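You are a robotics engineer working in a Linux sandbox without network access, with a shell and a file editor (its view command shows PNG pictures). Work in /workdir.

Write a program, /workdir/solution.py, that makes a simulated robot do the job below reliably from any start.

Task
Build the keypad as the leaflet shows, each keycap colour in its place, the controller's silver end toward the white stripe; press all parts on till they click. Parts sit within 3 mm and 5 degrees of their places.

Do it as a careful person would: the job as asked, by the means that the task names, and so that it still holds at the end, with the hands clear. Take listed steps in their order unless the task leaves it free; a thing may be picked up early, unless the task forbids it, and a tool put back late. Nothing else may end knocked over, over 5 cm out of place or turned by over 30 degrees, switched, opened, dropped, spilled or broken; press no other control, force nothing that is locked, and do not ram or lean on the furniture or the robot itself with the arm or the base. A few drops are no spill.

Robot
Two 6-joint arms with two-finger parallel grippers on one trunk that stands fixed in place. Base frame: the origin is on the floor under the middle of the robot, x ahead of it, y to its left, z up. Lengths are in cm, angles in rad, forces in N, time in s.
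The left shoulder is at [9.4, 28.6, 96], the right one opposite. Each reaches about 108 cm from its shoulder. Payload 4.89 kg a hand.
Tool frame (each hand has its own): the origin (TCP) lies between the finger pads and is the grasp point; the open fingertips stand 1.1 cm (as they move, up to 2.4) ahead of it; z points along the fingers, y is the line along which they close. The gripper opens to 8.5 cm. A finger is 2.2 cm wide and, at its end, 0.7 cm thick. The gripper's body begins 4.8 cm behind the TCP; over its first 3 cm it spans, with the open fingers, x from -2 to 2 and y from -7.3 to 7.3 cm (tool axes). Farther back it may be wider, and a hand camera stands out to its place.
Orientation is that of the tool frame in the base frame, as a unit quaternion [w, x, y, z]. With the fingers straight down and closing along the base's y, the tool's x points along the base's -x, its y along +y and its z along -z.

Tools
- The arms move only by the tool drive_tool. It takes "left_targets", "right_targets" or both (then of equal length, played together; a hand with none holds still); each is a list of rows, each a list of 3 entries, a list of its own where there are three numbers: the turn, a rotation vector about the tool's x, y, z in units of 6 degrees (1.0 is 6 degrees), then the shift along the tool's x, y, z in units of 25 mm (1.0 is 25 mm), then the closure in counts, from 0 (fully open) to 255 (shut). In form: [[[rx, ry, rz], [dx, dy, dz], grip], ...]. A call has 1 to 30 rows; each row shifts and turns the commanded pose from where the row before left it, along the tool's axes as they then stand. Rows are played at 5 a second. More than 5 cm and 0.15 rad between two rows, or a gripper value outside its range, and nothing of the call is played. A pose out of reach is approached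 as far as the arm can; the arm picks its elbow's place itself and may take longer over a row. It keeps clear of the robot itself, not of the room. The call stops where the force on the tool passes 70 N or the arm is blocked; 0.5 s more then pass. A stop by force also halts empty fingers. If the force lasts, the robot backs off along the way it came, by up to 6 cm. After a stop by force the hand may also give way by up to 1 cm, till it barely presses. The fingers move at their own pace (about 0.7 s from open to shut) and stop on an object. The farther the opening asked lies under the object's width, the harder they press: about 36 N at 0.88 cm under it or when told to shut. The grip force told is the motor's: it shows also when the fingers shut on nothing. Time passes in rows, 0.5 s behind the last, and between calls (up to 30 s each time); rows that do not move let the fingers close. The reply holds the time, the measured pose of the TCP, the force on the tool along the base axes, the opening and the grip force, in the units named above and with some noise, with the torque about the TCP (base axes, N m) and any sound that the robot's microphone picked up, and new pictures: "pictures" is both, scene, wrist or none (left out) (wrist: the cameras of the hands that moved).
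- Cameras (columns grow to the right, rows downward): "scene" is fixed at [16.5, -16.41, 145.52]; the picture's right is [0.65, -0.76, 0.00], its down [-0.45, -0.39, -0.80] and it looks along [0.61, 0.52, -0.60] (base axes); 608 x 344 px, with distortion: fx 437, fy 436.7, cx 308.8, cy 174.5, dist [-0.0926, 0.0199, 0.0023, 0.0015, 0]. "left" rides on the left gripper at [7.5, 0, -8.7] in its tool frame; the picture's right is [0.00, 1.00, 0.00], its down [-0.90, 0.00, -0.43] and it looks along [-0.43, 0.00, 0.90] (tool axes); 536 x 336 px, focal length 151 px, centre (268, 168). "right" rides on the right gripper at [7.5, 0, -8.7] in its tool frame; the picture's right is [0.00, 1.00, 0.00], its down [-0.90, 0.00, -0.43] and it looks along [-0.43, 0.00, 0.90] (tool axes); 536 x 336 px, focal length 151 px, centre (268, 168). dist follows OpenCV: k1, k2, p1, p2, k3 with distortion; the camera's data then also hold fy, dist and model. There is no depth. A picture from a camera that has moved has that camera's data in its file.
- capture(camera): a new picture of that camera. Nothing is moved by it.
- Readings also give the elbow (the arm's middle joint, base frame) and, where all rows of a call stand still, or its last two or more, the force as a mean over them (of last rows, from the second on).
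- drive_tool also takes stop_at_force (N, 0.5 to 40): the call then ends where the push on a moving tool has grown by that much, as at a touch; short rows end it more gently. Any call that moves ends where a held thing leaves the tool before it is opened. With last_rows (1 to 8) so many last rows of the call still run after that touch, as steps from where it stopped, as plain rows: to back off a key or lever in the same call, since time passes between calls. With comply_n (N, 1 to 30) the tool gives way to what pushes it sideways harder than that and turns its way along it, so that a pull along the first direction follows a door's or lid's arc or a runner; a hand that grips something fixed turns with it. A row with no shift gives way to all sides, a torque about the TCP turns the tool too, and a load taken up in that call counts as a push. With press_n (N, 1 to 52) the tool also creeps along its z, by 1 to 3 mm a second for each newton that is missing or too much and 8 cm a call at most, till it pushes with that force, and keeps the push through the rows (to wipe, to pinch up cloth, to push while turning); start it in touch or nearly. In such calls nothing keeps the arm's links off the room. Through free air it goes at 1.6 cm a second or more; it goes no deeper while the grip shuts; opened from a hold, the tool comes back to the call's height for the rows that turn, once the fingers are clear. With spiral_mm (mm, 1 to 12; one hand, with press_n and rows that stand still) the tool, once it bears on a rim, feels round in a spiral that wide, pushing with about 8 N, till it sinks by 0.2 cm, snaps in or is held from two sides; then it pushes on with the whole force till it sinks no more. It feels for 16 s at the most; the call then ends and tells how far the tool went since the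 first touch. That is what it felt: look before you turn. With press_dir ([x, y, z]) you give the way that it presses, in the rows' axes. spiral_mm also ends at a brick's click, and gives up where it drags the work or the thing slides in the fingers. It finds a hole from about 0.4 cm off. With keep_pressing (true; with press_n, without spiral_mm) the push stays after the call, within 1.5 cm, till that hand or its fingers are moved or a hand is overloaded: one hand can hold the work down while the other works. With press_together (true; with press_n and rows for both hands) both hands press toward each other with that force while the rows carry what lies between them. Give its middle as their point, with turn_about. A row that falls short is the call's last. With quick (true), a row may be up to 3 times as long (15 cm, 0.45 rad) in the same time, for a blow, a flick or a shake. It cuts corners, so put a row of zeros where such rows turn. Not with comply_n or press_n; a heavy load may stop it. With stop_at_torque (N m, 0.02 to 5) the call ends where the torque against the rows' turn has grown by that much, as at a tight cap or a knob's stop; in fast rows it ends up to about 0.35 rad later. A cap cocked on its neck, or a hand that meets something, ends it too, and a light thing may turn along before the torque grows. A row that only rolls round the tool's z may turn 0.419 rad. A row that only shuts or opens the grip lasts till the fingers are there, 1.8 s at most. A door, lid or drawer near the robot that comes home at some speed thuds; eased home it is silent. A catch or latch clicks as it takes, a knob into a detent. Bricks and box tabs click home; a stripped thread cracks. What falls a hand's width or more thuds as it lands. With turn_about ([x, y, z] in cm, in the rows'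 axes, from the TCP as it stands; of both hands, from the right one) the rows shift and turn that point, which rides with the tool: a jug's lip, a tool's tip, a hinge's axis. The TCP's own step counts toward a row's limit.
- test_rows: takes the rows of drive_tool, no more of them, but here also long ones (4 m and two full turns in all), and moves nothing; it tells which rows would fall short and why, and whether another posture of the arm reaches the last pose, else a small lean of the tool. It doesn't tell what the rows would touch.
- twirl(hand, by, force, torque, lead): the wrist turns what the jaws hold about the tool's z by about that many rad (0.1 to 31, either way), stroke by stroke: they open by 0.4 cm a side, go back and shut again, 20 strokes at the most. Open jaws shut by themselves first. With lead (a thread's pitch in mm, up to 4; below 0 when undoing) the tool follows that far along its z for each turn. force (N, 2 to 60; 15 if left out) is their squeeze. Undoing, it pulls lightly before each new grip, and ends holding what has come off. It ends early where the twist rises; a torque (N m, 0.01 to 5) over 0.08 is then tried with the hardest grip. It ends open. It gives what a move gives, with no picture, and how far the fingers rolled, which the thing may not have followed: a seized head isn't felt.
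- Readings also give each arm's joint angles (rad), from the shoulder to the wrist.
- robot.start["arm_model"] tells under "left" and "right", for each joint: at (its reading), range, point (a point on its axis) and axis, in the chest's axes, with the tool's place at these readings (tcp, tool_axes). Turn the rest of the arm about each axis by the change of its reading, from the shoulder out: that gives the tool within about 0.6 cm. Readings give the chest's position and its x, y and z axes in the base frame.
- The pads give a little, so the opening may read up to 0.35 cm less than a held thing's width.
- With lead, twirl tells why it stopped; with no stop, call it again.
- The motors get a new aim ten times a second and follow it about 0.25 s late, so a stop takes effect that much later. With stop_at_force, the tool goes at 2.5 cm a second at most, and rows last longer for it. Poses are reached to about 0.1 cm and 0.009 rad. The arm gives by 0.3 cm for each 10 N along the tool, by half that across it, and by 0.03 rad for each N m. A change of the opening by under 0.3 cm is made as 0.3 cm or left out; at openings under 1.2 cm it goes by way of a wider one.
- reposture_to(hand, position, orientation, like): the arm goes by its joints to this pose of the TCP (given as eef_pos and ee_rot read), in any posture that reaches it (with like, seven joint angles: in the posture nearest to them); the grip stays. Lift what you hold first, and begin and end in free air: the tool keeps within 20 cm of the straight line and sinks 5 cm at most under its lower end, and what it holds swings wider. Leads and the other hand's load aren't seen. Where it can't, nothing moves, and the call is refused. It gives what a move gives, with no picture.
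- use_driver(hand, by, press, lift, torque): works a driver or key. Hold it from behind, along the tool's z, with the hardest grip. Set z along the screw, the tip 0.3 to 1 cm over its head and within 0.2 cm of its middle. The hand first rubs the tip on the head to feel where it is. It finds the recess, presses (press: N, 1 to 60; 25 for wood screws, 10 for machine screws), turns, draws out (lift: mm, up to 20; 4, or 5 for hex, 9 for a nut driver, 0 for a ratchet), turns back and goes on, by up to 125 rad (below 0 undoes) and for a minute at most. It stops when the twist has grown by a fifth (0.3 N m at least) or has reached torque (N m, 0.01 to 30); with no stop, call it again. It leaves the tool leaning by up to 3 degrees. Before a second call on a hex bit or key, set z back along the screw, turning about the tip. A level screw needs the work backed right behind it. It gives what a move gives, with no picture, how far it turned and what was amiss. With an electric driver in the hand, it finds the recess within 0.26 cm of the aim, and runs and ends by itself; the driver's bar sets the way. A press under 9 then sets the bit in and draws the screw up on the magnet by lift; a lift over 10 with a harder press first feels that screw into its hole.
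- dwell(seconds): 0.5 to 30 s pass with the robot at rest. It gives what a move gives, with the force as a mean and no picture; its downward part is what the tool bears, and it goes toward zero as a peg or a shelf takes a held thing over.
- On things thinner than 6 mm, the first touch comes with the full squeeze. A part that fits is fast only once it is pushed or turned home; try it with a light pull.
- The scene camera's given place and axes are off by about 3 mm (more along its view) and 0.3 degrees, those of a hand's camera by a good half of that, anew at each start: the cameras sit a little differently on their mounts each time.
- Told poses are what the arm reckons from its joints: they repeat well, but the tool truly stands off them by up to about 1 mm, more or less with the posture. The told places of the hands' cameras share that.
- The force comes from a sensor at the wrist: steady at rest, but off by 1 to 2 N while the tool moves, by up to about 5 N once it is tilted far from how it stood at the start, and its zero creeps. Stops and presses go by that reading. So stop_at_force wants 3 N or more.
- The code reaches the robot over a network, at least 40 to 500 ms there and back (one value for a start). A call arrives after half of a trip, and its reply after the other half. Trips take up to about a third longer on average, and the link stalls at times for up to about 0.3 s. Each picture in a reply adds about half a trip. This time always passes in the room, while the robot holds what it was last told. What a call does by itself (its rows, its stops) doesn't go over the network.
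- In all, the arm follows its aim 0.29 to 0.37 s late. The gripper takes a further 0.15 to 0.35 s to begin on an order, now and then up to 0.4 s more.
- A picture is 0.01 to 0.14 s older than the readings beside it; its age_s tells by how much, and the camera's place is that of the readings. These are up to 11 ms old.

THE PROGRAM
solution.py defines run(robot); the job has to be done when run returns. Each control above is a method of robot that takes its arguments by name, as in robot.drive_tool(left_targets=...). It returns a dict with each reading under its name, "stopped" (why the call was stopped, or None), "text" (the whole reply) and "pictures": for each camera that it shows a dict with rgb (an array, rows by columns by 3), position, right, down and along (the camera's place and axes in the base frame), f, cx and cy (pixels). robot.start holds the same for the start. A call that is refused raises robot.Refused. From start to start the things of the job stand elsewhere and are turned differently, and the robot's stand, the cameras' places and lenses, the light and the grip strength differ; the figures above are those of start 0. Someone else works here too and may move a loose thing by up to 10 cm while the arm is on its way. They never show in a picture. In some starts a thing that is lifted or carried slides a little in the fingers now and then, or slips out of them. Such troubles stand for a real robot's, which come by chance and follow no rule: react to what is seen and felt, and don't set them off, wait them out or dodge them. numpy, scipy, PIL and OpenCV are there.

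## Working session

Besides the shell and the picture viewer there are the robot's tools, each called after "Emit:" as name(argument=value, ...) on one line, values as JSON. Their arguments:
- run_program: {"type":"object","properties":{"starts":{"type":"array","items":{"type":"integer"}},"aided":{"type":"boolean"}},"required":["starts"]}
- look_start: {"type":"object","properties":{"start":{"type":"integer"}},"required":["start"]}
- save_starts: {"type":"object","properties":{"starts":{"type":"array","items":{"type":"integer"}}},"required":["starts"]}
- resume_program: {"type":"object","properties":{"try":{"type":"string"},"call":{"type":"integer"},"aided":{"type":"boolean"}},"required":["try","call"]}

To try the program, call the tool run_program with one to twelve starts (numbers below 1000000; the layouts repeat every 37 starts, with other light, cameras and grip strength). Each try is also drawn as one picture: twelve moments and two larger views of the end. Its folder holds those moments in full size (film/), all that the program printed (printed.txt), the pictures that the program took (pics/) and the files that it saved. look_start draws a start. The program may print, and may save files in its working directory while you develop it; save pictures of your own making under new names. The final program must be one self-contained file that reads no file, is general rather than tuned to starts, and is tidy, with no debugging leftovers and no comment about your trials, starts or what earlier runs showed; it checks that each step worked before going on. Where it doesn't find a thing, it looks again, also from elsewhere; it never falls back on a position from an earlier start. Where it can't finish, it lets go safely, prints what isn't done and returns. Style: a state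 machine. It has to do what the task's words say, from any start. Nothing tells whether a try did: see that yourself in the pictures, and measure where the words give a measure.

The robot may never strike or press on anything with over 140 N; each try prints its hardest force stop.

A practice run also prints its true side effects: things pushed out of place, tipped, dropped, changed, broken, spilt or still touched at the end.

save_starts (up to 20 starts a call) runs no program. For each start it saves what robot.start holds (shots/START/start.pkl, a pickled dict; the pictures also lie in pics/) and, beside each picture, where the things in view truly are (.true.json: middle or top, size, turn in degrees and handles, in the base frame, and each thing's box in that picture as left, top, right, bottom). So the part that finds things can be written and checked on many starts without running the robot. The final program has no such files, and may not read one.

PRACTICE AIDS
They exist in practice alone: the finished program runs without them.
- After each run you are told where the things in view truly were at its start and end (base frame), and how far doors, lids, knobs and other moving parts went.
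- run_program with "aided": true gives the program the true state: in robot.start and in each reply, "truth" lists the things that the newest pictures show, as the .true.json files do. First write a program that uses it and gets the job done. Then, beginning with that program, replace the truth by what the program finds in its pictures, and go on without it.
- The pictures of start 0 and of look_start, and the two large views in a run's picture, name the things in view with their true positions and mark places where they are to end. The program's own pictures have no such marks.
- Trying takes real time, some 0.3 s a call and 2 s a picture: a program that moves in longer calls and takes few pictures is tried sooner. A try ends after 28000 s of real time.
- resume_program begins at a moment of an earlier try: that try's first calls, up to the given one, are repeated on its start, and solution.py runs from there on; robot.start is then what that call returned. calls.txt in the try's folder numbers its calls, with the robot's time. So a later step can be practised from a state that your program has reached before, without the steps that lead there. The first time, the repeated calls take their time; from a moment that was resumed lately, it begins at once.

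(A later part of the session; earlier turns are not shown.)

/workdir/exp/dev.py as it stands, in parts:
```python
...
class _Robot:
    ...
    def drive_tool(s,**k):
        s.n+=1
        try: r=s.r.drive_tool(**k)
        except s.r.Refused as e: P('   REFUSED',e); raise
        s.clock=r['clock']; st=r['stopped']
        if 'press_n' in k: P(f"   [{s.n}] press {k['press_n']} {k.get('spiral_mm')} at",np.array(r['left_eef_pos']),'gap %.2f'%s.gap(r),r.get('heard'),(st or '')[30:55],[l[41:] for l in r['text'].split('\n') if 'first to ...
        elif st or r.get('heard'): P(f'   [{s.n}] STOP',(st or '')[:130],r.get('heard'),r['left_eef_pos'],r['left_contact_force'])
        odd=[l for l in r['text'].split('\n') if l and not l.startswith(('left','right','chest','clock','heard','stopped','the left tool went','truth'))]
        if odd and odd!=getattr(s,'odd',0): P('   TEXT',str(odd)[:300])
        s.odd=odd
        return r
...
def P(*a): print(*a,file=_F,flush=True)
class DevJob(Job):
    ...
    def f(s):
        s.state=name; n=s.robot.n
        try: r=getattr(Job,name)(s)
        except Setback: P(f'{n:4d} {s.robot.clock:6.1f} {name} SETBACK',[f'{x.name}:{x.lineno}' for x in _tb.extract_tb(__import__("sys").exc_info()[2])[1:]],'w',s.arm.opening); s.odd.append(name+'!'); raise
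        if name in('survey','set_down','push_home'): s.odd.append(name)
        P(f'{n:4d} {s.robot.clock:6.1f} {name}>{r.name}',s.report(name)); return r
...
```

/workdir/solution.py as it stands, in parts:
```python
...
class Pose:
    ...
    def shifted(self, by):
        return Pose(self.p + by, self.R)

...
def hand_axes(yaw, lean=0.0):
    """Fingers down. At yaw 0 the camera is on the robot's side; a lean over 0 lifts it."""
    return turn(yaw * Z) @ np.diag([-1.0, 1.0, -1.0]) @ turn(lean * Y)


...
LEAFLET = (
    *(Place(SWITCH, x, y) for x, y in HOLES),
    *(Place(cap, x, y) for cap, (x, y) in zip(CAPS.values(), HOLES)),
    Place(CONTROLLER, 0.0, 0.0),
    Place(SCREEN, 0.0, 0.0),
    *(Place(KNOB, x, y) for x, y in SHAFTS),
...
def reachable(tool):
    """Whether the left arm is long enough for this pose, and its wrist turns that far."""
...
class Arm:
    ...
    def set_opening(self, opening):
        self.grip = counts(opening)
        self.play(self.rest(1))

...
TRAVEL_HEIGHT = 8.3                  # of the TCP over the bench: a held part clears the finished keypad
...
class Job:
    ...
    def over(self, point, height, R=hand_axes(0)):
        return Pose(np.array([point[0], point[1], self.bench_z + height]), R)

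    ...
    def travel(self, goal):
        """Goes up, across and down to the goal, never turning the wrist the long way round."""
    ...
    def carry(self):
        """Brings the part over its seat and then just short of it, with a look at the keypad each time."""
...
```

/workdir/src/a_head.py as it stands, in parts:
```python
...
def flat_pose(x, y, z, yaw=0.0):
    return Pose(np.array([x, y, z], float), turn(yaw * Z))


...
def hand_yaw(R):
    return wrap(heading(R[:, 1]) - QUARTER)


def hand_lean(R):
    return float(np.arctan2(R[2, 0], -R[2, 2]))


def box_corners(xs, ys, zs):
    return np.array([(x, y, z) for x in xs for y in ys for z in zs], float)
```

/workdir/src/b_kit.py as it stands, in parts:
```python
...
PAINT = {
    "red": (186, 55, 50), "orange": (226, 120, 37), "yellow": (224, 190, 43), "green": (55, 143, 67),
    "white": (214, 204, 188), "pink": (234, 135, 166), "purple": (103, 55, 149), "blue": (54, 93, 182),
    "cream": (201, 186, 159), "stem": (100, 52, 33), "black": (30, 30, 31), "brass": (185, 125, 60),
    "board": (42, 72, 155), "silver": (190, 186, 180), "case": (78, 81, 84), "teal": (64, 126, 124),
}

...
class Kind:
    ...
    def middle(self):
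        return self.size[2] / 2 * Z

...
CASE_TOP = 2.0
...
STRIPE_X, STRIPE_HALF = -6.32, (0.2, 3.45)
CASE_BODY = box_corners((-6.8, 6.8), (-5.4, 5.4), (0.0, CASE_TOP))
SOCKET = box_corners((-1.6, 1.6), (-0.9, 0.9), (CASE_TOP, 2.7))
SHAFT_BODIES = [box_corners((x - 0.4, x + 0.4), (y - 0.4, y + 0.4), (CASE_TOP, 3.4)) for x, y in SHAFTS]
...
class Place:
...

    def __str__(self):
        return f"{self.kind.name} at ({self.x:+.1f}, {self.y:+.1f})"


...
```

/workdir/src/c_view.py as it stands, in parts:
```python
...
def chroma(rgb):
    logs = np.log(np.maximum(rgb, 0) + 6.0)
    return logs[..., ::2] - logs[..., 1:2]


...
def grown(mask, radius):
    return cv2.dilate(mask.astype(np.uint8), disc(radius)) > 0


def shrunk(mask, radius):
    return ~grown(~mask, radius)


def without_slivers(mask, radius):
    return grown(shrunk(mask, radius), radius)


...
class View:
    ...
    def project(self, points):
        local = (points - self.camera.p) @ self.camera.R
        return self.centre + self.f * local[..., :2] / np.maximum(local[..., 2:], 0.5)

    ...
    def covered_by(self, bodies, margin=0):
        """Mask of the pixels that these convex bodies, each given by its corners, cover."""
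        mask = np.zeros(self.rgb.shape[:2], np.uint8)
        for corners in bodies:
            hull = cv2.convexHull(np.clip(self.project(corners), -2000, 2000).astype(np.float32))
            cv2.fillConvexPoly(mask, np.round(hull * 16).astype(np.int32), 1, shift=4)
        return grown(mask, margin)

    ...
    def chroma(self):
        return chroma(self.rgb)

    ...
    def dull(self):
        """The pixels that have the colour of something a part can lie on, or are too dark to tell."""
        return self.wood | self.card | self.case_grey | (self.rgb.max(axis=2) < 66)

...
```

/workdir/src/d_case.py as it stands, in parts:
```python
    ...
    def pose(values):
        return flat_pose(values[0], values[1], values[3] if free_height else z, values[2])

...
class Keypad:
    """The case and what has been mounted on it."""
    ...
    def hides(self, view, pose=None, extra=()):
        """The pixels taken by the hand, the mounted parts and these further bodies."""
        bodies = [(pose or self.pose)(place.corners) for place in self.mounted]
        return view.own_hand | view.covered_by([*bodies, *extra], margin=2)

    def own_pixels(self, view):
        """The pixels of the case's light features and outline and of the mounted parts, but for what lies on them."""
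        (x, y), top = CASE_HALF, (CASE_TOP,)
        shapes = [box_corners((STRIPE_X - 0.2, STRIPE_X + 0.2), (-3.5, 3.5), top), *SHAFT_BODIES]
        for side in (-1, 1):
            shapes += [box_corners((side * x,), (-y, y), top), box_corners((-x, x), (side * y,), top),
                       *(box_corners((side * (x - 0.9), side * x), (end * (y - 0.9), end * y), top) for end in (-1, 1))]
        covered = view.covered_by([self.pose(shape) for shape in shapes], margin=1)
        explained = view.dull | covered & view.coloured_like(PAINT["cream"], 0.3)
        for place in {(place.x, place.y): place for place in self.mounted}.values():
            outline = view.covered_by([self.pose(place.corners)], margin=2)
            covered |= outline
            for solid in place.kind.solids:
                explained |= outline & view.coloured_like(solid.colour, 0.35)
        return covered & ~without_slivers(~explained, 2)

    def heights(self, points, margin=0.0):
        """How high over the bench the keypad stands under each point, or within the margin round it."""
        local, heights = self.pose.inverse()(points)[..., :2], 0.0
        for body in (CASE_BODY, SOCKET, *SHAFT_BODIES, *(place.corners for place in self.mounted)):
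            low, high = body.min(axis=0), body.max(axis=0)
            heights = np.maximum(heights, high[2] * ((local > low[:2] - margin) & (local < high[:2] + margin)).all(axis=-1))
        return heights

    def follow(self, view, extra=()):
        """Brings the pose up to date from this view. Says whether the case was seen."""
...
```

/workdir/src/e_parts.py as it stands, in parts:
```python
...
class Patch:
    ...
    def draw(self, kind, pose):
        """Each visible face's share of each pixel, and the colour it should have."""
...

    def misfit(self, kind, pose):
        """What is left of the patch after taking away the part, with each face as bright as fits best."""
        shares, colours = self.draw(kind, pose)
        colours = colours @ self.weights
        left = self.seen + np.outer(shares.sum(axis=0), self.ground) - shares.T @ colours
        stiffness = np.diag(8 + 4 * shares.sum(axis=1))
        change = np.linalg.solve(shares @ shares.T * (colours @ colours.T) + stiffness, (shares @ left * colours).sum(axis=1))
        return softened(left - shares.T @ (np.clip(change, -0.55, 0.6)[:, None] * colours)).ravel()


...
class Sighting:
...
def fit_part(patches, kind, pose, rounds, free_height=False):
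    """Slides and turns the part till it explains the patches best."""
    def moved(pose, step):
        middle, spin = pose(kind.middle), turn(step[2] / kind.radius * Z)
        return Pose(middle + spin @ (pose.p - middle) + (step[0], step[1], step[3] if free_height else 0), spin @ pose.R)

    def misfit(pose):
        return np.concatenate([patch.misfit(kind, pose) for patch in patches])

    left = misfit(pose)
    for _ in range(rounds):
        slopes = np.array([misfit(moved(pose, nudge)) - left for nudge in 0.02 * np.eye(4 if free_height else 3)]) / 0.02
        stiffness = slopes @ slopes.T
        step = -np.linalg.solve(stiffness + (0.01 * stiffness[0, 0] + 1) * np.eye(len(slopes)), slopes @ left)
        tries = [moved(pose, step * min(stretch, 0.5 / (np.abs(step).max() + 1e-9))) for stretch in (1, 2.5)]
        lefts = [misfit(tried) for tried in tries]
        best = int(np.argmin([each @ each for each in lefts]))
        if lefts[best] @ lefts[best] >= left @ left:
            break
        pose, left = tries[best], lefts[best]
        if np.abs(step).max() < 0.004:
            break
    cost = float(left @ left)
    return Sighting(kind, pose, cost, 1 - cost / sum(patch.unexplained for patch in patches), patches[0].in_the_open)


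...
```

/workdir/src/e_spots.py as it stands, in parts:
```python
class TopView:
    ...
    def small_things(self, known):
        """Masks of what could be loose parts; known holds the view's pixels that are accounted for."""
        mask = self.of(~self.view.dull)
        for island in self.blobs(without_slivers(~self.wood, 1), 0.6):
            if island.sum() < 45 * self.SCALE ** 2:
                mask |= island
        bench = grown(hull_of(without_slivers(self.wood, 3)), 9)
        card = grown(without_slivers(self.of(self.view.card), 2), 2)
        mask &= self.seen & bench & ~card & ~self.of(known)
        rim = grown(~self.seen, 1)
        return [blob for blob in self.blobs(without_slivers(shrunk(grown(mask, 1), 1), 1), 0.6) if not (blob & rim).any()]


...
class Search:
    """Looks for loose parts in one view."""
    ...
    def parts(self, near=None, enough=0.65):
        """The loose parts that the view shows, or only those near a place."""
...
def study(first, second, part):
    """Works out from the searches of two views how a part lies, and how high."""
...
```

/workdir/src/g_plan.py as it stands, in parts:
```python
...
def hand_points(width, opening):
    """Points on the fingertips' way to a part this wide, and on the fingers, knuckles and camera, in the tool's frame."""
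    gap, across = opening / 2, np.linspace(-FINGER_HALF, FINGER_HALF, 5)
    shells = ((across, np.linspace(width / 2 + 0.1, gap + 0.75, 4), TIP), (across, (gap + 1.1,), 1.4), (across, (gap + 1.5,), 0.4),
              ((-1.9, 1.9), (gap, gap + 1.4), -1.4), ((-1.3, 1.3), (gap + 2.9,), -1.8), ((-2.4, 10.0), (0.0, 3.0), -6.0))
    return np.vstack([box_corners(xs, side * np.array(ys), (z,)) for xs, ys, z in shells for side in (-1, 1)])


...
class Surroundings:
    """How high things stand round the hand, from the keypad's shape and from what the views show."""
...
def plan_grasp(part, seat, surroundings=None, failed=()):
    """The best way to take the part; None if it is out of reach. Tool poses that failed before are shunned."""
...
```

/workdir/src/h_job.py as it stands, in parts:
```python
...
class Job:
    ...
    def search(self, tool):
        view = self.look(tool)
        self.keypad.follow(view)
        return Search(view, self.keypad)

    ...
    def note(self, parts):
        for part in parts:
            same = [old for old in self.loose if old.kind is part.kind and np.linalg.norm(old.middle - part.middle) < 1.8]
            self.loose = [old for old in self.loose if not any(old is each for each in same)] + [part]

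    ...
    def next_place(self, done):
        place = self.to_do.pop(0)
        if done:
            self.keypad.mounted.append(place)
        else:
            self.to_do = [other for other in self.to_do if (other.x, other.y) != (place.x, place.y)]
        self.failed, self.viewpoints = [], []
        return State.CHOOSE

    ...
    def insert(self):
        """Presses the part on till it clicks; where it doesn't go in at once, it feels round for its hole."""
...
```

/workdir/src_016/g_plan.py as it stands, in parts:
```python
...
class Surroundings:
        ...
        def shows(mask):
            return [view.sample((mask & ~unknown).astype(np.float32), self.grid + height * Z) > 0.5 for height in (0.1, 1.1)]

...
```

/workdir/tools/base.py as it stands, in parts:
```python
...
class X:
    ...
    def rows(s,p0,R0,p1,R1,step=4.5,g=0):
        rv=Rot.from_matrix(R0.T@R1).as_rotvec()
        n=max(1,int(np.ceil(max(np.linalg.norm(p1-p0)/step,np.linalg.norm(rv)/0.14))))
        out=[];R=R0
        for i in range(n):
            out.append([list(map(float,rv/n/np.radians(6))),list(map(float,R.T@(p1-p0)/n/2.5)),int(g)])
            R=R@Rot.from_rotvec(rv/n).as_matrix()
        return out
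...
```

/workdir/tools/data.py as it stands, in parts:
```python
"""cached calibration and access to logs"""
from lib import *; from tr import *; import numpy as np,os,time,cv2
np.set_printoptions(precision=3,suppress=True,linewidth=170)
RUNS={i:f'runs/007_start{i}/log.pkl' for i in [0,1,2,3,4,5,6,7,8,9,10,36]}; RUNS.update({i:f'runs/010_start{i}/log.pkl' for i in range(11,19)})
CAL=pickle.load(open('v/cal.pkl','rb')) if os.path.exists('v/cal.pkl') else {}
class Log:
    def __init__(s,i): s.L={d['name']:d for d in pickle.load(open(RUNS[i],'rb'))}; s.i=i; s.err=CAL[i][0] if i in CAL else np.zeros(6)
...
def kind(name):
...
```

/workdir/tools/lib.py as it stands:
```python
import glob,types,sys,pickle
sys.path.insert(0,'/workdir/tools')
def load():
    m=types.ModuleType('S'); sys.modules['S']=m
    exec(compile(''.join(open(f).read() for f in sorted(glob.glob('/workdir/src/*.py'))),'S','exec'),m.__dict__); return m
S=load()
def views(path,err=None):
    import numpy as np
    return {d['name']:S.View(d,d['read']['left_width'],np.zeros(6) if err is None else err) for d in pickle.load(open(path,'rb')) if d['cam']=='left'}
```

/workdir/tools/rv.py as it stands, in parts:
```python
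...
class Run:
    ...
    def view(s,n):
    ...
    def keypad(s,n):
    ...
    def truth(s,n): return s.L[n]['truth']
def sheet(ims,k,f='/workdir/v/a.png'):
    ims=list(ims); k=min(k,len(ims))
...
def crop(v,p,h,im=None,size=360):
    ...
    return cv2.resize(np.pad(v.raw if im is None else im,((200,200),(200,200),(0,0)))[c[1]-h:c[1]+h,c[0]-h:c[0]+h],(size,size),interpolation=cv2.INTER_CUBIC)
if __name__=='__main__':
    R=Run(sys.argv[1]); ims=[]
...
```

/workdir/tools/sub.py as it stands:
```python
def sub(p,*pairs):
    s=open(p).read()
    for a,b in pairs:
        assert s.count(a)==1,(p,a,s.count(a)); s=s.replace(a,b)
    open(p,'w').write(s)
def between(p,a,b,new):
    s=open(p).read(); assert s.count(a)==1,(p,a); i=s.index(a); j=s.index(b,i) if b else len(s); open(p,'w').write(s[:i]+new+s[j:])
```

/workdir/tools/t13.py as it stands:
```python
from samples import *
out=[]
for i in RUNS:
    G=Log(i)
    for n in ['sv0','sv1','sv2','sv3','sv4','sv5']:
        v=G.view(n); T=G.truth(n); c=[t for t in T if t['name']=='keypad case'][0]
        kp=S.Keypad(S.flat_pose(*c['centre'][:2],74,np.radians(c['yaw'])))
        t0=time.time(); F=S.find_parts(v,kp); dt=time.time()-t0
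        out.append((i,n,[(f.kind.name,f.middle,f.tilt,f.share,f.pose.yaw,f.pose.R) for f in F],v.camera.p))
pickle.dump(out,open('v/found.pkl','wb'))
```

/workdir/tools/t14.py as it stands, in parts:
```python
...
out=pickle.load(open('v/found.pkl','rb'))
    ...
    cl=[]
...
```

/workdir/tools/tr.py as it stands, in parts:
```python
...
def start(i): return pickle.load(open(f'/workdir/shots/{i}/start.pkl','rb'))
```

```bash
cd /workdir && sed -i 's/S.find_parts(v,kp)/S.Search(v,kp).parts()/' tools/t13.py && (time python tools/t13.py) 2>&1 | tail -8 && python tools/t14.py | cut -c1-200
```

```text
real	3m37.862s
user	3m39.726s
sys	0m1.542s
0 missing {} extra {'white keycap': 3} weakest best 0.8
1 missing {} extra {'white keycap': 2} weakest best 0.87
2 missing {} extra {'white keycap': 1} weakest best 0.85
3 missing {} extra {} weakest best 0.82
4 missing {} extra {'white keycap': 3} weakest best 0.82
     [72.  63.5 74.8] [('sv1', 'switch', 102, 0.85), ('sv0', 'switch', 72, 0.82)]
5 missing {} extra {} weakest best 0.8
6 missing {} extra {} weakest best 0.8
     [71.4 46.5 74.8] [('sv2', 'switch', 102, 0.83), ('sv0', 'switch', 102, 0.82), ('sv1', 'switch', 102, 0.76)]
7 missing {} extra {'controller': 1, 'white keycap': 2, 'green keycap': 1} weakest best 0.7
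8 missing {} extra {'white keycap': 1} weakest best 0.82
9 missing {} extra {'white keycap': 1} weakest best 0.84
10 missing {'knob': 1} extra {'white keycap': 5, 'controller': 1} weakest best 0.51
     [96.2 -4.2 74.6] [('sv3', 'white k', 0, 0.51)]
36 missing {} extra {'switch': 1, 'white keycap': 1} weakest best 0.76
11 missing {} extra {'white keycap': 1} weakest best 0.85
12 missing {} extra {'white keycap': 3, 'controller': 1} weakest best 0.67
13 missing {} extra {'white keycap': 2, 'controller': 1} weakest best 0.75
     [75.6 30.8 74.9] [('sv1', 'control', 90, 0.82)]
14 missing {} extra {'green keycap': 1} weakest best 0.61
15 missing {} extra {'white keycap': 3, 'switch': 1, 'controller': 1} weakest best 0.52
     [85.8 38.7 74.9] [('sv5', 'control', 90, 0.7)]
     [85.3 36.2 74.9] [('sv1', 'switch', 0, 0.52)]
16 missing {} extra {} weakest best 0.85
17 missing {} extra {} weakest best 0.89
18 missing {} extra {} weakest best 0.85
     [83.8 43.7 74.6] [('sv5', 'control', 0, 0.92), ('sv0', 'control', 0, 0.9), ('sv3', 'control', 0, 0.89), ('sv2', 'control', 0, 0.88), ('sv4', 'screen', 90, 0.68)]
```

```bash
cd /workdir && cat > tools/t22.py <<'E'
from rv import *
R=Run('016_start10'); ns=[n for n,l in R.L.items() if l['state']=='survey'][:19]
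for n in ns:
    v=R.view(n); k=R.keypad(n); k.follow(v); t=time.time(); F=S.Search(v,k).parts()
    print(n,v.tool.p.round(0),f'{time.time()-t:.1f}s',[(f.kind.name[:8],f.middle.round(1).tolist(),round(np.degrees(f.tilt)),round(f.share,2)) for f in F if f.kind is not S.KNOB])
E
python tools/t22.py
```

```text
330 [84. 36. 89.] 0.2s []
332 [84. 36. 89.] 0.2s []
334 [91. 20. 91.] 1.6s [('controll', [96.4, -4.3, 74.6], 0, 0.6), ('screen', [101.7, 25.4, 75.0], 0, 0.93)]
336 [77. 20. 89.] 0.4s [('white ke', [63.6, 39.1, 74.6], 0, 0.88)]
338 [91. 43. 91.] 0.1s []
340 [77. 43. 89.] 0.8s [('switch', [84.8, 34.0, 76.9], 0, 0.59), ('white ke', [63.6, 56.3, 74.6], 0, 0.81)]
342 [91. 66. 91.] 0.6s []
344 [77. 66. 89.] 0.3s [('white ke', [63.5, 73.1, 74.6], 0, 0.82)]
346 [91. 11. 91.] 1.4s [('white ke', [97.1, -3.5, 74.6], 0, 0.52), ('screen', [101.7, 25.5, 75.0], 0, 0.94), ('switch', [85.1, 32.8, 76.9], 0, 0.7)]
348 [77. 29. 89.] 0.4s [('white ke', [63.6, 42.7, 74.6], 0, 0.85)]
350 [91. 34. 91.] 0.4s [('screen', [101.7, 25.4, 75.0], 0, 0.87)]
352 [77. 52. 89.] 0.3s [('white ke', [63.6, 59.8, 74.6], 0, 0.81)]
354 [91. 57. 91.] 0.1s []
356 [77. 75. 89.] 0.3s [('white ke', [63.5, 76.8, 74.6], 0, 0.85)]
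358 [77. 11. 89.] 0.8s [('switch', [74.5, -8.9, 74.8], 35, 0.6), ('switch', [75.7, 35.4, 74.9], 0, 0.75)]
360 [91. 29. 91.] 0.4s [('screen', [101.7, 25.4, 75.0], 0, 0.9)]
362 [77. 34. 89.] 0.2s []
364 [91. 52. 91.] 0.1s []
366 [77. 57. 89.] 0.1s []
```

```bash
cd /workdir && cat > tools/t23.py <<'E'
from rv import *
import data
R=Run('016_start10'); ims=[]
for n,p in ((336,(63.6,39.1,74.6)),(340,(84.8,34,76.9)),(346,(85.1,32.8,76.9)),(358,(75.7,35.4,74.9)),(334,(96.4,-4.3,74.6)),(358,(74.5,-8.9,74.8))):
    v=R.view(n); k=R.keypad(n); k.follow(v); s=S.Search(v,k); im=v.raw.copy(); im[s.known]//=2
    ims.append(crop(v,p,40,im,300))
for i,n,p in ((13,'sv1',(75.6,30.8,74.9)),(15,'sv5',(85.8,38.7,74.9)),(15,'sv1',(85.3,36.2,74.9))):
    G=data.Log(i); v=G.view(n); v.raw=G.L[n]['rgb']; ims.append(crop(v,p,40,None,300))
for i,n,F,c in pickle.load(open('v/found.pkl','rb')):
    if i in(14,7):
        G=data.Log(i); T=G.truth(n)
        for f in F:
            if f[0]=='green keycap' and f[3]<0.8: print(i,n,f[1],f[3]); v=G.view(n); v.raw=G.L[n]['rgb']; ims.append(crop(v,f[1],40,None,300))
sheet(ims[:12],6)
E
python tools/t23.py
```

```text
7 sv5 [86.944 37.363 76.615] 0.7033520127815742
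14 sv0 [70.549 36.38  76.615] 0.613457073915365
```

View /workdir/v/a.png

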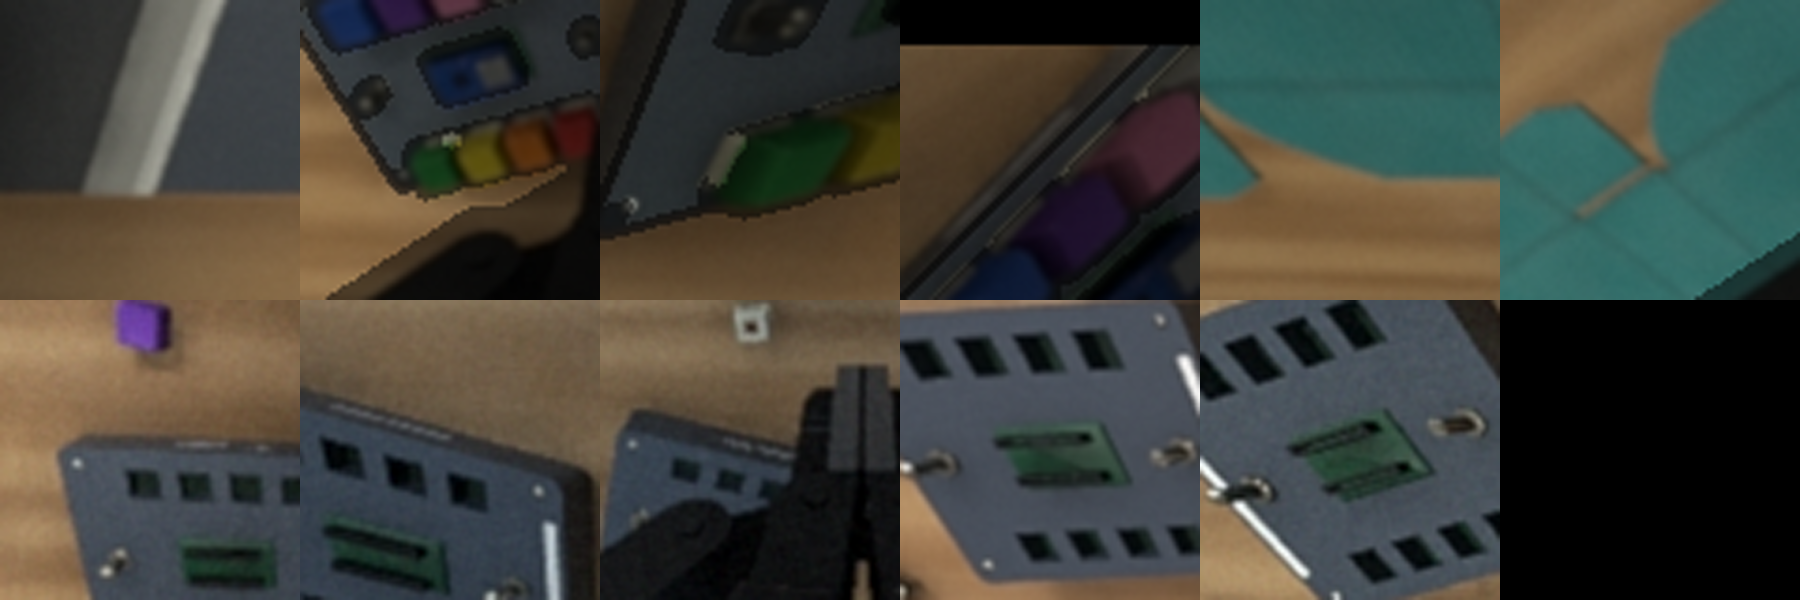

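```bash
cd /workdir && python - <<'E'
import sys; sys.path.insert(0,'tools')
from sub import *
sub('src/b_kit.py',('"case": (78, 81, 84), "teal": (64, 126, 124),\n','"case": (78, 81, 84), "socket": (62, 100, 72),\n    "teal": (64, 126, 124),\n'),
('''SOCKET = box_corners''','''CASE_FACE = box_corners((-6.8, 6.8), (-5.4, 5.4), (CASE_TOP,))
STRIPE = box_corners((STRIPE_X - 0.2, STRIPE_X + 0.2), (-3.5, 3.5), (CASE_TOP,))
SCREWS = [box_corners((5.9 * x, 6.8 * x), (4.5 * y, 5.4 * y), (CASE_TOP,)) for x in (-1, 1) for y in (-1, 1)]
SOCKET_BOARD = box_corners((-2.0, 2.0), (-1.3, 1.3), (CASE_TOP,))
SOCKET = box_corners'''))
between('src/d_case.py','    def own_pixels','    def heights','''    def own_pixels(self, view):
        """The pixels of the case's walls and features and of the mounted parts, but for what lies on them."""
        def outline(*bodies, margin=1):
            return view.covered_by([self.pose(body) for body in bodies], margin)

        walls = outline(CASE_BODY) & ~shrunk(outline(CASE_FACE, margin=0), 1)
        features = [(walls | outline(STRIPE, *SCREWS, *SHAFT_BODIES), [PAINT["cream"]]), (outline(SOCKET_BOARD), [PAINT["socket"]])]
        for i, place in enumerate(self.mounted):
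            above = [other.corners for other in self.mounted[i + 1:] if other.shares_spot_with(place)]
            features.append((outline(place.corners, margin=2) & ~shrunk(outline(*above, margin=0), 1),
                             [solid.colour for solid in place.kind.solids]))
        covered, explained = np.zeros_like(view.dull), view.dull.copy()
        for mask, colours in features:
            covered |= mask
            explained[mask] |= (np.linalg.norm(view.chroma[mask][:, None] - chroma(np.array(colours)), axis=2) < 0.35).any(axis=1)
        return covered & ~without_slivers(~explained, 2)

''')
sub('src/b_kit.py',('''    def __str__(self):
''','''    def shares_spot_with(self, other):
        return (self.x, self.y) == (other.x, other.y)

    def __str__(self):
'''))
sub('src/h_job.py',("if (other.x, other.y) != (place.x, place.y)]","if not other.shares_spot_with(place)]"))
sub('src/e_spots.py',("rim = grown(~self.seen, 1)","rim = grown(~(self.seen & bench), 1)"))
sub('src/e_parts.py',('''    def misfit(self, kind, pose):
''','''    def in_sight(self, kind, pose):
        """The share of the part's outline that falls on pixels of the patch."""
        outline = cv2.convexHull(self.view.project(pose(kind.corners)).astype(np.float32))
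        return float(self.draw(kind, pose)[0].sum() / cv2.contourArea(outline))

    def misfit(self, kind, pose):
'''),
('''    return Sighting(kind, pose, cost, 1 - cost / sum(patch.unexplained for patch in patches), patches[0].in_the_open)
''','''    share = 1 - cost / sum(patch.unexplained for patch in patches)
    share *= min(max(patch.in_sight(kind, pose) for patch in patches) / 0.55, 1.0)
    return Sighting(kind, pose, cost, share, patches[0].in_the_open)
'''))
E
cat > tools/t13.py <<'E'
from samples import *
import multiprocessing as mp
def one(i):
    G=Log(i); out=[]
    for n in ['sv0','sv1','sv2','sv3','sv4','sv5']:
        v=G.view(n); T=G.truth(n); c=[t for t in T if t['name']=='keypad case'][0]
        kp=S.Keypad(S.flat_pose(*c['centre'][:2],74,np.radians(c['yaw'])))
        out.append((i,n,[(f.kind.name,f.middle,f.tilt,f.share,f.pose.yaw,f.pose.R) for f in S.Search(v,kp).parts()],v.camera.p))
    return out
cv2.setNumThreads(1)
with mp.Pool(2) as p: pickle.dump(sum(p.map(one,list(RUNS)),[]),open('v/found.pkl','wb'))
E
export OMP_NUM_THREADS=1; python tools/t13.py && python tools/t14.py | cut -c1-200 | grep -v "missing {} extra {} weakest best 0.[89]"; python tools/t22.py | grep -v "\[\]"
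```

```text
     [72.  63.5 74.8] [('sv1', 'switch', 102, 0.85), ('sv0', 'switch', 72, 0.82)]
     [71.4 46.5 74.8] [('sv2', 'switch', 102, 0.83), ('sv0', 'switch', 102, 0.82), ('sv1', 'switch', 102, 0.76)]
10 missing {'knob': 1} extra {} weakest best 0.85
     [83.8 43.7 74.6] [('sv5', 'control', 0, 0.92), ('sv0', 'control', 0, 0.9), ('sv3', 'control', 0, 0.89), ('sv2', 'control', 0, 0.88), ('sv4', 'screen', 90, 0.68)]
334 [91. 20. 91.] 1.9s [('screen', [101.7, 25.4, 75.0], 0, 0.93)]
346 [91. 11. 91.] 1.3s [('screen', [101.7, 25.5, 75.0], 0, 0.94)]
350 [91. 34. 91.] 2.1s [('screen', [101.7, 25.4, 75.0], 0, 0.87)]
358 [77. 11. 89.] 0.6s [('switch', [74.5, -8.9, 74.8], 35, 0.53)]
360 [91. 29. 91.] 0.4s [('screen', [101.7, 25.4, 75.0], 0, 0.9)]
```

```bash
cd /workdir && cat > tools/t24.py <<'E'
from rv import *
import data
G=data.Log(10); K=set()
for n in G.L:
    for t in G.truth(n):
        if 'knob' in t['name']: K.add(tuple(t['centre']))
print(K); ims=[]
F=[(n,f[1].round(1)) for i,n,F,c in pickle.load(open('v/found.pkl','rb')) if i==10 for f in F if f[0]=='knob']; print(F)
R=Run('016_start10'); print([l.strip() for l in open(R.dir+'/note.txt') if 'calibrate' in l or 'APPROACH knob' in l][:3])
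for n in ('sv3','sv0'):
    v=G.view(n); c=[t for t in G.truth(n) if t['name']=='keypad case'][0]
    s=S.Search(v,S.Keypad(S.flat_pose(*c['centre'][:2],74,np.radians(c['yaw'])))); im=G.L[n]['rgb'].copy(); im[s.known]//=2; ims.append(im)
sheet(ims,2)
E
python tools/t24.py
```

```text
set()
[('sv1', array([78.5, 21.6, 74.9])), ('sv3', array([78.4, 21.7, 74.9])), ('sv4', array([78.5, 21.6, 74.9]))]
["7   60.9 calibrate>CHOOSE [-0.02 -0.24 -0.13 -0.44  0.15  0.05] missing {} extra {'white keycap': 2, 'screen': 1}", '488 1101.6 choose>APPROACH knob at (-5.0, +0.0) [78.54 21.39 74.86] 0.87', '502 1139.4 choose>APPROACH knob at (+5.0, +0.0) [102.19  15.64  74.86] 0.78']
```

View /workdir/v/a.png

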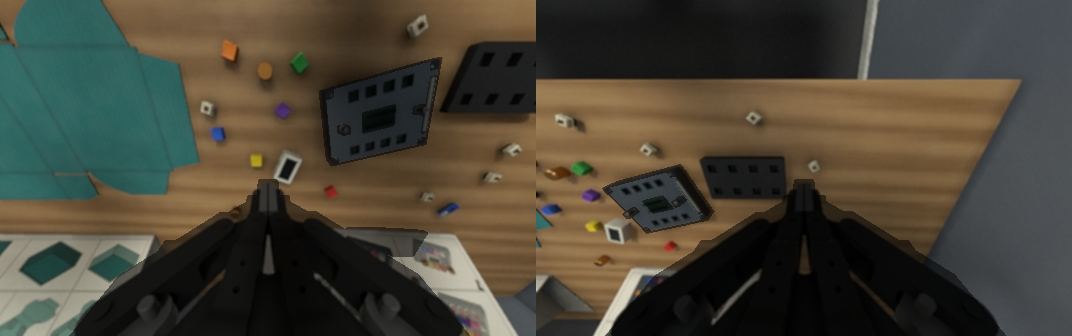

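```bash
cd /workdir && cat > exp/drop.py <<'E'

def HOOK(job):
    rng=np.random.default_rng(int(abs(job.robot.start['left_eef_pos'][0])*100)+SEED); done=set(); carry=job.carry
    def dropping():
        k=LEAFLET.index(job.place)
        if k in done or rng.random()>(0.4 if k<16 else 0.9): done.add(k); return carry()
        done.add(k); mode=rng.choice(MODES)
        if mode=='keypad': p=job.keypad.pose((rng.uniform(-5.5,5.5),rng.uniform(-4.8,4.8),0))
        elif mode=='rim': p=job.keypad.pose((rng.uniform(-6,6),rng.choice([-6.2,6.2]),0))
        elif mode=='tray': p=np.array([74.5+rng.uniform(-5,5),53.7+rng.uniform(-6,6),0])
        else: p=np.array([rng.uniform(70,88),rng.choice([20,68])+rng.uniform(-6,6),0])
        R=hand_axes(rng.uniform(-1,1),rng.uniform(-0.45,0.7)*rng.choice([0.3,1]))
        t=job.over(p,TRAVEL_HEIGHT+0.2,R); t=t.shifted((p-(t@job.grasp.hold)(job.place.kind.middle))*(1,1,0))
        if not reachable(t): return carry()
        job.travel(t); job.arm.set_opening(job.arm.opening+1.5); job.gripped=0.0
        P('DROP',job.place,mode,p[:2]); raise Setback
    job.carry=dropping
E
cat > tools/mk.py <<'E'
"""mk.py [extra files...] [name=value...]: builds solution.py from src + test scripts"""
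import sys,glob
src=''.join(open(f).read() for f in sorted(glob.glob('/workdir/src/*.py')))
for a in sys.argv[1:]: src+='\n'+(a if '=' in a else '\n'+open(a).read())+'\n'
open('/workdir/solution.py','w').write(src)
E
cat > tools/odd.py <<'E'
"""odd.py run [width] [maxlines]: the unusual lines of each start's note, one line per fetch"""
import sys,glob,re
W=int(sys.argv[2]) if len(sys.argv)>2 else 400; M=int(sys.argv[3]) if len(sys.argv)>3 else 60
for d in sorted(glob.glob(f'/workdir/runs/{sys.argv[1]}*'),key=lambda d:int(d.split('start')[-1])):
    L=open(d+'/note.txt').read().split('\n'); print('==',d.split('/')[-1],open(d+'/printed.txt').read().replace('\n',' ')[:200]); rows=[]; cur=[False,'']
    def add(t,odd=False): cur[1]+=' '+t; cur[0]|=odd
    for k,l in enumerate(L):
        l=re.sub(r'\s+',' ',l.strip()).replace('[ ','[').replace(' ]',']'); n=l.split(' ')[0]
        if m:=re.search(r'choose>APPROACH (\w+).* at \S+ \S+ (\[.*\]) (\S+)',l): rows.append(cur); cur=[False,f'{n} {m[1]}']; guess=m[2]
        elif m:=re.search(r'approach>GRIP (\[.*?\]) tilt (\d+) share (\S+) open (\w)\w+ raised (\w)\w+ (?:ERR (\[.*?\]) yaw \S+ true tilt (\S+))? ?\| direct (\w)\w+ yaw (\S+) lean (\S+) cost (\S+) spare (\S+) play (\S+)',l):
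            e=f' err{m[6]}t{m[7]}' if m[6] and 0.25<max(abs(float(x)) for x in m[6][1:-1].split())<2 or m[6] and abs(int(m[2])-float(m[7]))>15 else ''
            add(f"{m[1]} t{m[2]} s{m[3]}{' RAISED' if m[5]=='T' else ''}{e} {'D' if m[8]=='T' else 'R'} y{m[9]} l{m[10]} c{m[11]}{' narrow' if m[13]!='1.2' else ''}",m[8]!='T' or float(m[3])<0.62 or float(m[11])>3)
        elif 'approach>CHOOSE' in l: add('NOT THERE '+guess,True)
        elif m:=re.search(r'(\w+) SETBACK \[(.*?)\] w (\S+)',l): add(f'!{m[1]}({m[2].split(",")[-1].strip()[1:-1].split(":")[0]} w{m[3]})',True)
        elif l.startswith('DROP'): add('DROP '+l.split(') ')[1],True)
        elif 'STOP' in l and k>3: add('<'+('touch' if 'as was asked' in l else 'slip' if 'left the tool' in l else l[:150])+'>','as was asked' not in l)
        elif m:=re.search(r'press (\d+) (\S+) .*? gap (\S+) (\S+)',l): add(f"p{m[1]}{'' if m[2]=='None' else 's'+m[2]}:{m[3]}{'*' if m[4]=='snap' else ''}",m[1]!='7' and m[4]!='snap')
        elif 'survey>' in l: add('.',True)
        elif 'carry>SET_DOWN' in l or 'insert>SET_DOWN' in l or 'insert>CARRY' in l: add(l.split(' ')[2],True)
        elif 'calibrate>' in l and 'missing {} extra {}' not in l: add(l[l.index('missing'):],True)
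        elif any(w in l for w in('REFUSED','TEXT','Error','Traceback')): add(l[:150],True)
    for r in [r for r in rows+[cur] if r[0]][:M]: print(r[1][:W].replace('. .','..'))
E
python tools/mk.py exp/dev.py exp/drop.py SEED=0 "MODES=['keypad','keypad','keypad','rim','tray','bench']" && python -c "import ast;ast.parse(open('solution.py').read())"
```

```text
(no output)
```

Emit:
run_program(starts=[6,3], aided=true)

```text
start 6: the program ran to its end; ended at 7 s after 5 calls; force stops 0; side effects: none; picture: runs/017_start6/film.png
truly, at the start (base frame, cm): keypad case middle [79.7, 31.3, 75.7], turned -87.0 degrees; controller board middle [88.9, 29.0, 74.6], turned -108.0 degrees; keypad screen middle [91.8, 58.1, 75.0], turned -134.0 degrees; key switch middle [89.4, 48.4, 74.9], turned 125.0 degrees; red keycap middle [87.2, 16.3, 74.6], turned 57.0 degrees; key switch middle [66.3, 36.8, 74.9], turned 76.0 degrees; orange keycap middle [78.3, 18.3, 74.6], turned -123.0 degrees; key switch middle [61.0, 59.0, 74.9], turned 169.0 degrees; yellow keycap middle [71.2, 39.5, 74.6], turned -34.0 degrees; key switch middle [68.4, 54.7, 74.9], turned 79.0 degrees; green keycap middle [89.0, 24.0, 74.6], turned 42.0 degrees; key switch middle [92.5, 33.5, 74.9], turned -101.0 degrees; white keycap middle [93.7, 38.5, 74.6], turned 23.0 degrees; key switch middle [71.4, 46.4, 74.8], turned -114.0 degrees; pink keycap middle [94.2, 50.9, 74.6], turned 0.0 degrees; key switch middle [91.7, 18.0, 74.9], turned 107.0 degrees
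truly, at the end (base frame, cm): keypad case middle [79.7, 31.3, 75.7], turned -87.0 degrees; controller board middle [88.9, 29.0, 74.6], turned -108.0 degrees; keypad screen middle [91.8, 58.1, 75.0], turned -134.0 degrees; key switch middle [89.4, 48.4, 74.9], turned 125.0 degrees; red keycap middle [87.2, 16.3, 74.6], turned 57.0 degrees; key switch middle [66.3, 36.8, 74.9], turned 76.0 degrees; orange keycap middle [78.3, 18.3, 74.6], turned -123.0 degrees; key switch middle [61.0, 59.0, 74.9], turned 169.0 degrees; yellow keycap middle [71.2, 39.5, 74.6], turned -34.0 degrees; key switch middle [68.4, 54.7, 74.9], turned 79.0 degrees; green keycap middle [89.0, 24.0, 74.6], turned 42.0 degrees; white keycap middle [93.7, 38.5, 74.6], turned 23.0 degrees; key switch middle [71.4, 46.4, 74.8], turned -114.0 degrees; pink keycap middle [94.2, 50.9, 74.6], turned 0.0 degrees; key switch middle [91.7, 18.0, 74.9], turned 107.0 degrees; purple keycap middle [82.2, 13.6, 74.6], turned -101.0 degrees
CRASH    seen, bare, flat, dull = np.logical_or((seen, bare, flat, dull), np.logical_or(shows[::2], shows[1::2]))
                             ~~~~~~~~~~~~~^^^^^^^^^^^^^^^^^^^^^^^^^^^^^^^^^^^^^^^^^^^^^^^^^^^^^^^^^^^^^^^^^^
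ValueError: operands could not be broadcast together with shapes (4,) (4,200,200) 

calls 5 cpu 0 {}

start 3: the program ran to its end; ended at 7 s after 5 calls; force stops 0; side effects: none; picture: runs/017_start3/film.png
truly, at the start (base frame, cm): keypad case middle [79.2, 35.2, 75.7], turned -87.0 degrees; controller board middle [89.6, 49.9, 74.6], turned 85.0 degrees; keypad screen middle [94.6, 33.7, 75.0], turned 149.0 degrees; key switch middle [94.9, 47.6, 74.9], turned 10.0 degrees; red keycap middle [88.8, 23.5, 74.6], turned 121.0 degrees; key switch middle [71.0, 37.3, 74.9], turned -3.0 degrees; orange keycap middle [67.5, 32.4, 74.6], turned 119.0 degrees; key switch middle [83.0, 45.2, 74.9], turned 8.0 degrees; yellow keycap middle [79.2, 23.4, 74.6], turned 36.0 degrees; key switch middle [94.7, 43.0, 74.9], turned -76.0 degrees; green keycap middle [64.4, 19.5, 74.6], turned 14.0 degrees; key switch middle [84.0, 24.3, 74.9], turned -23.0 degrees; white keycap middle [65.0, 51.9, 74.6], turned 144.0 degrees; key switch middle [76.5, 65.3, 74.9], turned 65.0 degrees; pink keycap middle [73.0, 17.6, 74.6], turned 41.0 degrees; key switch middle [63.6, 43.9, 74.9], turned 67.0 degrees
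truly, at the end (base frame, cm): keypad case middle [79.2, 35.2, 75.7], turned -87.0 degrees; controller board middle [89.6, 49.9, 74.6], turned 85.0 degrees; keypad screen middle [94.6, 33.7, 75.0], turned 149.0 degrees; key switch middle [94.9, 47.6, 74.9], turned 10.0 degrees; red keycap middle [88.8, 23.5, 74.6], turned 121.0 degrees; key switch middle [71.0, 37.3, 74.9], turned -3.0 degrees; orange keycap middle [67.5, 32.4, 74.6], turned 119.0 degrees; key switch middle [83.0, 45.2, 74.9], turned 8.0 degrees; yellow keycap middle [79.2, 23.4, 74.6], turned 36.0 degrees; key switch middle [94.7, 43.0, 74.9], turned -76.0 degrees; green keycap middle [64.4, 19.5, 74.6], turned 14.0 degrees; key switch middle [84.0, 24.3, 74.9], turned -23.0 degrees; white keycap middle [65.0, 51.9, 74.6], turned 144.0 degrees; key switch middle [76.5, 65.3, 74.9], turned 65.0 degrees; pink keycap middle [73.0, 17.6, 74.6], turned 41.0 degrees; key switch middle [63.6, 43.9, 74.9], turned 67.0 degrees
CRASH    seen, bare, flat, dull = np.logical_or((seen, bare, flat, dull), np.logical_or(shows[::2], shows[1::2]))
                             ~~~~~~~~~~~~~^^^^^^^^^^^^^^^^^^^^^^^^^^^^^^^^^^^^^^^^^^^^^^^^^^^^^^^^^^^^^^^^^^
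ValueError: operands could not be broadcast together with shapes (4,) (4,200,200) 

calls 5 cpu 0 {}
```

```bash
cd /workdir && python - <<'E'
import sys; sys.path.insert(0,'tools')
from sub import *
between('src/g_plan.py','        seen = bare = flat = dull = False','        taken = ','''        seen, bare, flat, dull = evidence = np.zeros((4, len(steps), len(steps)), bool)
        for view in views:
            known = ~keypad.hides(view, extra=[keypad.pose(CASE_BODY), *ignored])
            for height in (0.1, 1.1):
                evidence |= [view.shows(mask & known, self.grid + height * Z)
                             for mask in (known, view.wood, view.wood | view.card, view.dull)]
''')
E
cat > tools/rp.py <<'E'
"""rp.py run n1[,n2] kind x y z : replays an approach, draws the fit, the height map and the fingers"""
from rv import *
def replay(R,ns,kind,near,draw=True):
    ss=[]
    for n in ns:
        v=R.view(n); k=R.keypad(n); k.follow(v); ss.append(S.Search(v,k))
    near=np.array(near,float); P=[p for p in ss[0].parts(near,1.0)]; print(ns,[(p.kind.name,p.middle,round(np.degrees(p.tilt)),round(p.share,2),p.in_the_open,p.raised) for p in P])
    P=[p for p in P if kind in p.kind.name]; ims=[]; p=g=None
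    if P:
        p=min(P,key=lambda p:np.linalg.norm(p.middle-near))
        if len(ss)>1: p=S.study(*ss,p); print('  study',p.middle,round(np.degrees(p.tilt)),round(p.share,2),p.raised)
        U=S.Surroundings([s.view for s in ss],k,[p.corners]); t=time.time(); place=[q for q in S.LEAFLET if q.kind is p.kind][0]
        g=S.plan_grasp(p,k.pose@place.pose,U); print(f'  grasp direct {g.direct} yaw {np.degrees(S.hand_yaw(g.tool.R)):.0f} lean {np.degrees(S.hand_lean(g.tool.R)):.0f}>{np.degrees(g.release_lean):.0f} cost {g.cost:.1f} tip {g.tool(S.TIP*S.Z)} play {g.play} spare {g.spare:.2f} {time.time()-t:.2f}s')
    T=[t for t in R.truth(ns[0]) or [] if np.linalg.norm(near-t['centre'])<2.5]; print('  truth',[(t['name'],t['centre'],t['tilt']) for t in T])
    for s in ss:
        v=s.view; im=v.raw.copy(); im[s.known]=im[s.known]*0.55; c=v.project(near).round().astype(int); im=crop(v,near,30,im,300)
        if p:
            for so in p.kind.solids:
                q=(v.project(p.pose(so.corners))-c+30.5)*5
                cv2.polylines(im,[cv2.convexHull(q.astype(np.int32))],True,(255,0,255),1)
        ims.append(im)
    if len(ims)<2: ims.append(ims[0]*0)
    h=np.zeros((300,300,3),np.uint8)
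    if g:
        i,j=((p.middle-U.grid[0,0])[:2]/U.STEP).round().astype(int); H=np.pad(U.heights,25)[i:i+50,j:j+50]
        h=cv2.resize(np.repeat((H*60).astype(np.uint8)[...,None],3,2),(300,300),interpolation=cv2.INTER_NEAREST); f=lambda q:(((q-U.grid[i,j])[:,:2]/U.STEP+25.5)*6)[:,::-1].astype(np.int32)
        cv2.polylines(h,[cv2.convexHull(f(p.corners))],True,(255,0,255),1); pts=S.hand_points(g.width,g.opening)
        for q in f(g.tool(pts[pts[:,2]>2])): cv2.circle(h,tuple(map(int,q)),2,(0,255,0),-1)
    return ims+[h]
if __name__=='__main__':
    a=sys.argv[1:]; ims=[]
    while a: ims+=replay(Run(a[0]),list(map(int,a[1].split(','))),a[2],a[3].split(',')); a=a[4:]
    sheet(ims,6)
E
grep -n "direct False" runs/016_start6/note.txt | head -2 | cut -c1-150;  grep -n "direct False" runs/016_start2/note.txt | head -2 | cut -c1-150; grep "wood False" runs/016_start36/note.txt | cut -c1-150; python - <<'E'
import sys; sys.path.insert(0,'/workdir/tools')
from rv import *
for tag in('016_start6','016_start2','016_start36','015_start0'):
    R=Run(tag); ns=[n for n,l in R.L.items() if l['state']=='approach']; print(tag,[(a,b) for a,b in zip(ns,ns[1:]) if b-a==2][:4])
E
```

```text
43: 109  203.3 approach>GRIP [71.43 46.57 74.77] tilt 102 share 0.64 wood True ERR [ 0.03  0.17 -0.03] yaw -1 true tilt 102 | direct False yaw 65 lean
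48: 118  224.1 approach>GRIP [71.43 46.6  74.77] tilt 102 share 0.65 wood True ERR [ 0.03  0.2  -0.03] yaw -1 true tilt 102 | direct False yaw -115 le
51: 125  277.9 approach>GRIP [81.01 55.03 74.69] tilt 102 share 0.74 wood True ERR [ 0.01  0.03 -0.11] yaw -1 true tilt 102 | direct False yaw 103 lea
56: 134  304.2 approach>GRIP [81.01 55.02 74.69] tilt 102 share 0.73 wood True ERR [ 0.01  0.02 -0.11] yaw -0 true tilt 102 | direct False yaw -76 lea
  25   66.1 approach>GRIP [74.5  57.95 75.5 ] tilt 0 share 0.88 wood False ERR [-0.    0.05  0.  ] yaw 1 true tilt 0 | direct True yaw 82 lean 0>0 cos
016_start6 [(111, 113), (120, 122), (129, 131), (152, 154)]
016_start2 [(55, 57), (127, 129), (136, 138), (145, 147)]
016_start36 [(27, 29)]
015_start0 [(135, 137), (150, 152), (165, 167), (177, 179)]
```

```bash
cd /workdir && python tools/rp.py 016_start6 111,113 switch 71.4,46.5,74.8 016_start2 127,129 switch 81,55,74.7 016_start36 27,29 switch 74.5,58,75.5 015_start0 177,179 switch 75.3,33.4,76.5
```

```text
[111, 113] [('switch', array([71.42, 46.56, 74.77]), 102, 0.82, np.False_, False)]
  study [71.41 46.56 74.77] 102 0.82 False
  grasp direct False yaw -2 lean 0>0 cost 11.8 tip [70.81 46.58 74.27] play 1.2 spare 0.83 0.04s
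  truth [('key switch', [71.4, 46.4, 74.8], 102)]
[127, 129] [('switch', array([81.02, 55.03, 74.69]), 102, 0.71, np.True_, False)]
  study [81.01 55.03 74.69] 102 0.74 False
  grasp direct False yaw 13 lean 0>0 cost 11.0 tip [81.6  55.17 74.19] play 1.2 spare 0.83 0.04s
  truth [('key switch', [81.0, 55.0, 74.8], 102)]
[27, 29] [('switch', array([74.91, 57.91, 74.85]), 0, 0.95, np.False_, False)]
  study [74.49 57.95 75.5 ] 0 0.94 True
  grasp direct False yaw -8 lean 12>12 cost 8.2 tip [74.39 57.97 75.94] play 1.2 spare 0.02 0.03s
  truth [('key switch', [74.5, 57.9, 75.5], 0)]
[177, 179] [('switch', array([75.16, 33.63, 76.77]), 72, 0.7, np.False_, True)]
  study [75.25 33.42 76.05] 72 0.67 True
  grasp direct False yaw -80 lean 0>0 cost 10.3 tip [75.36 32.83 76.1 ] play 1.2 spare 0.29 0.01s
  truth [('key switch', [75.5, 35.6, 76.1], 0)]
```

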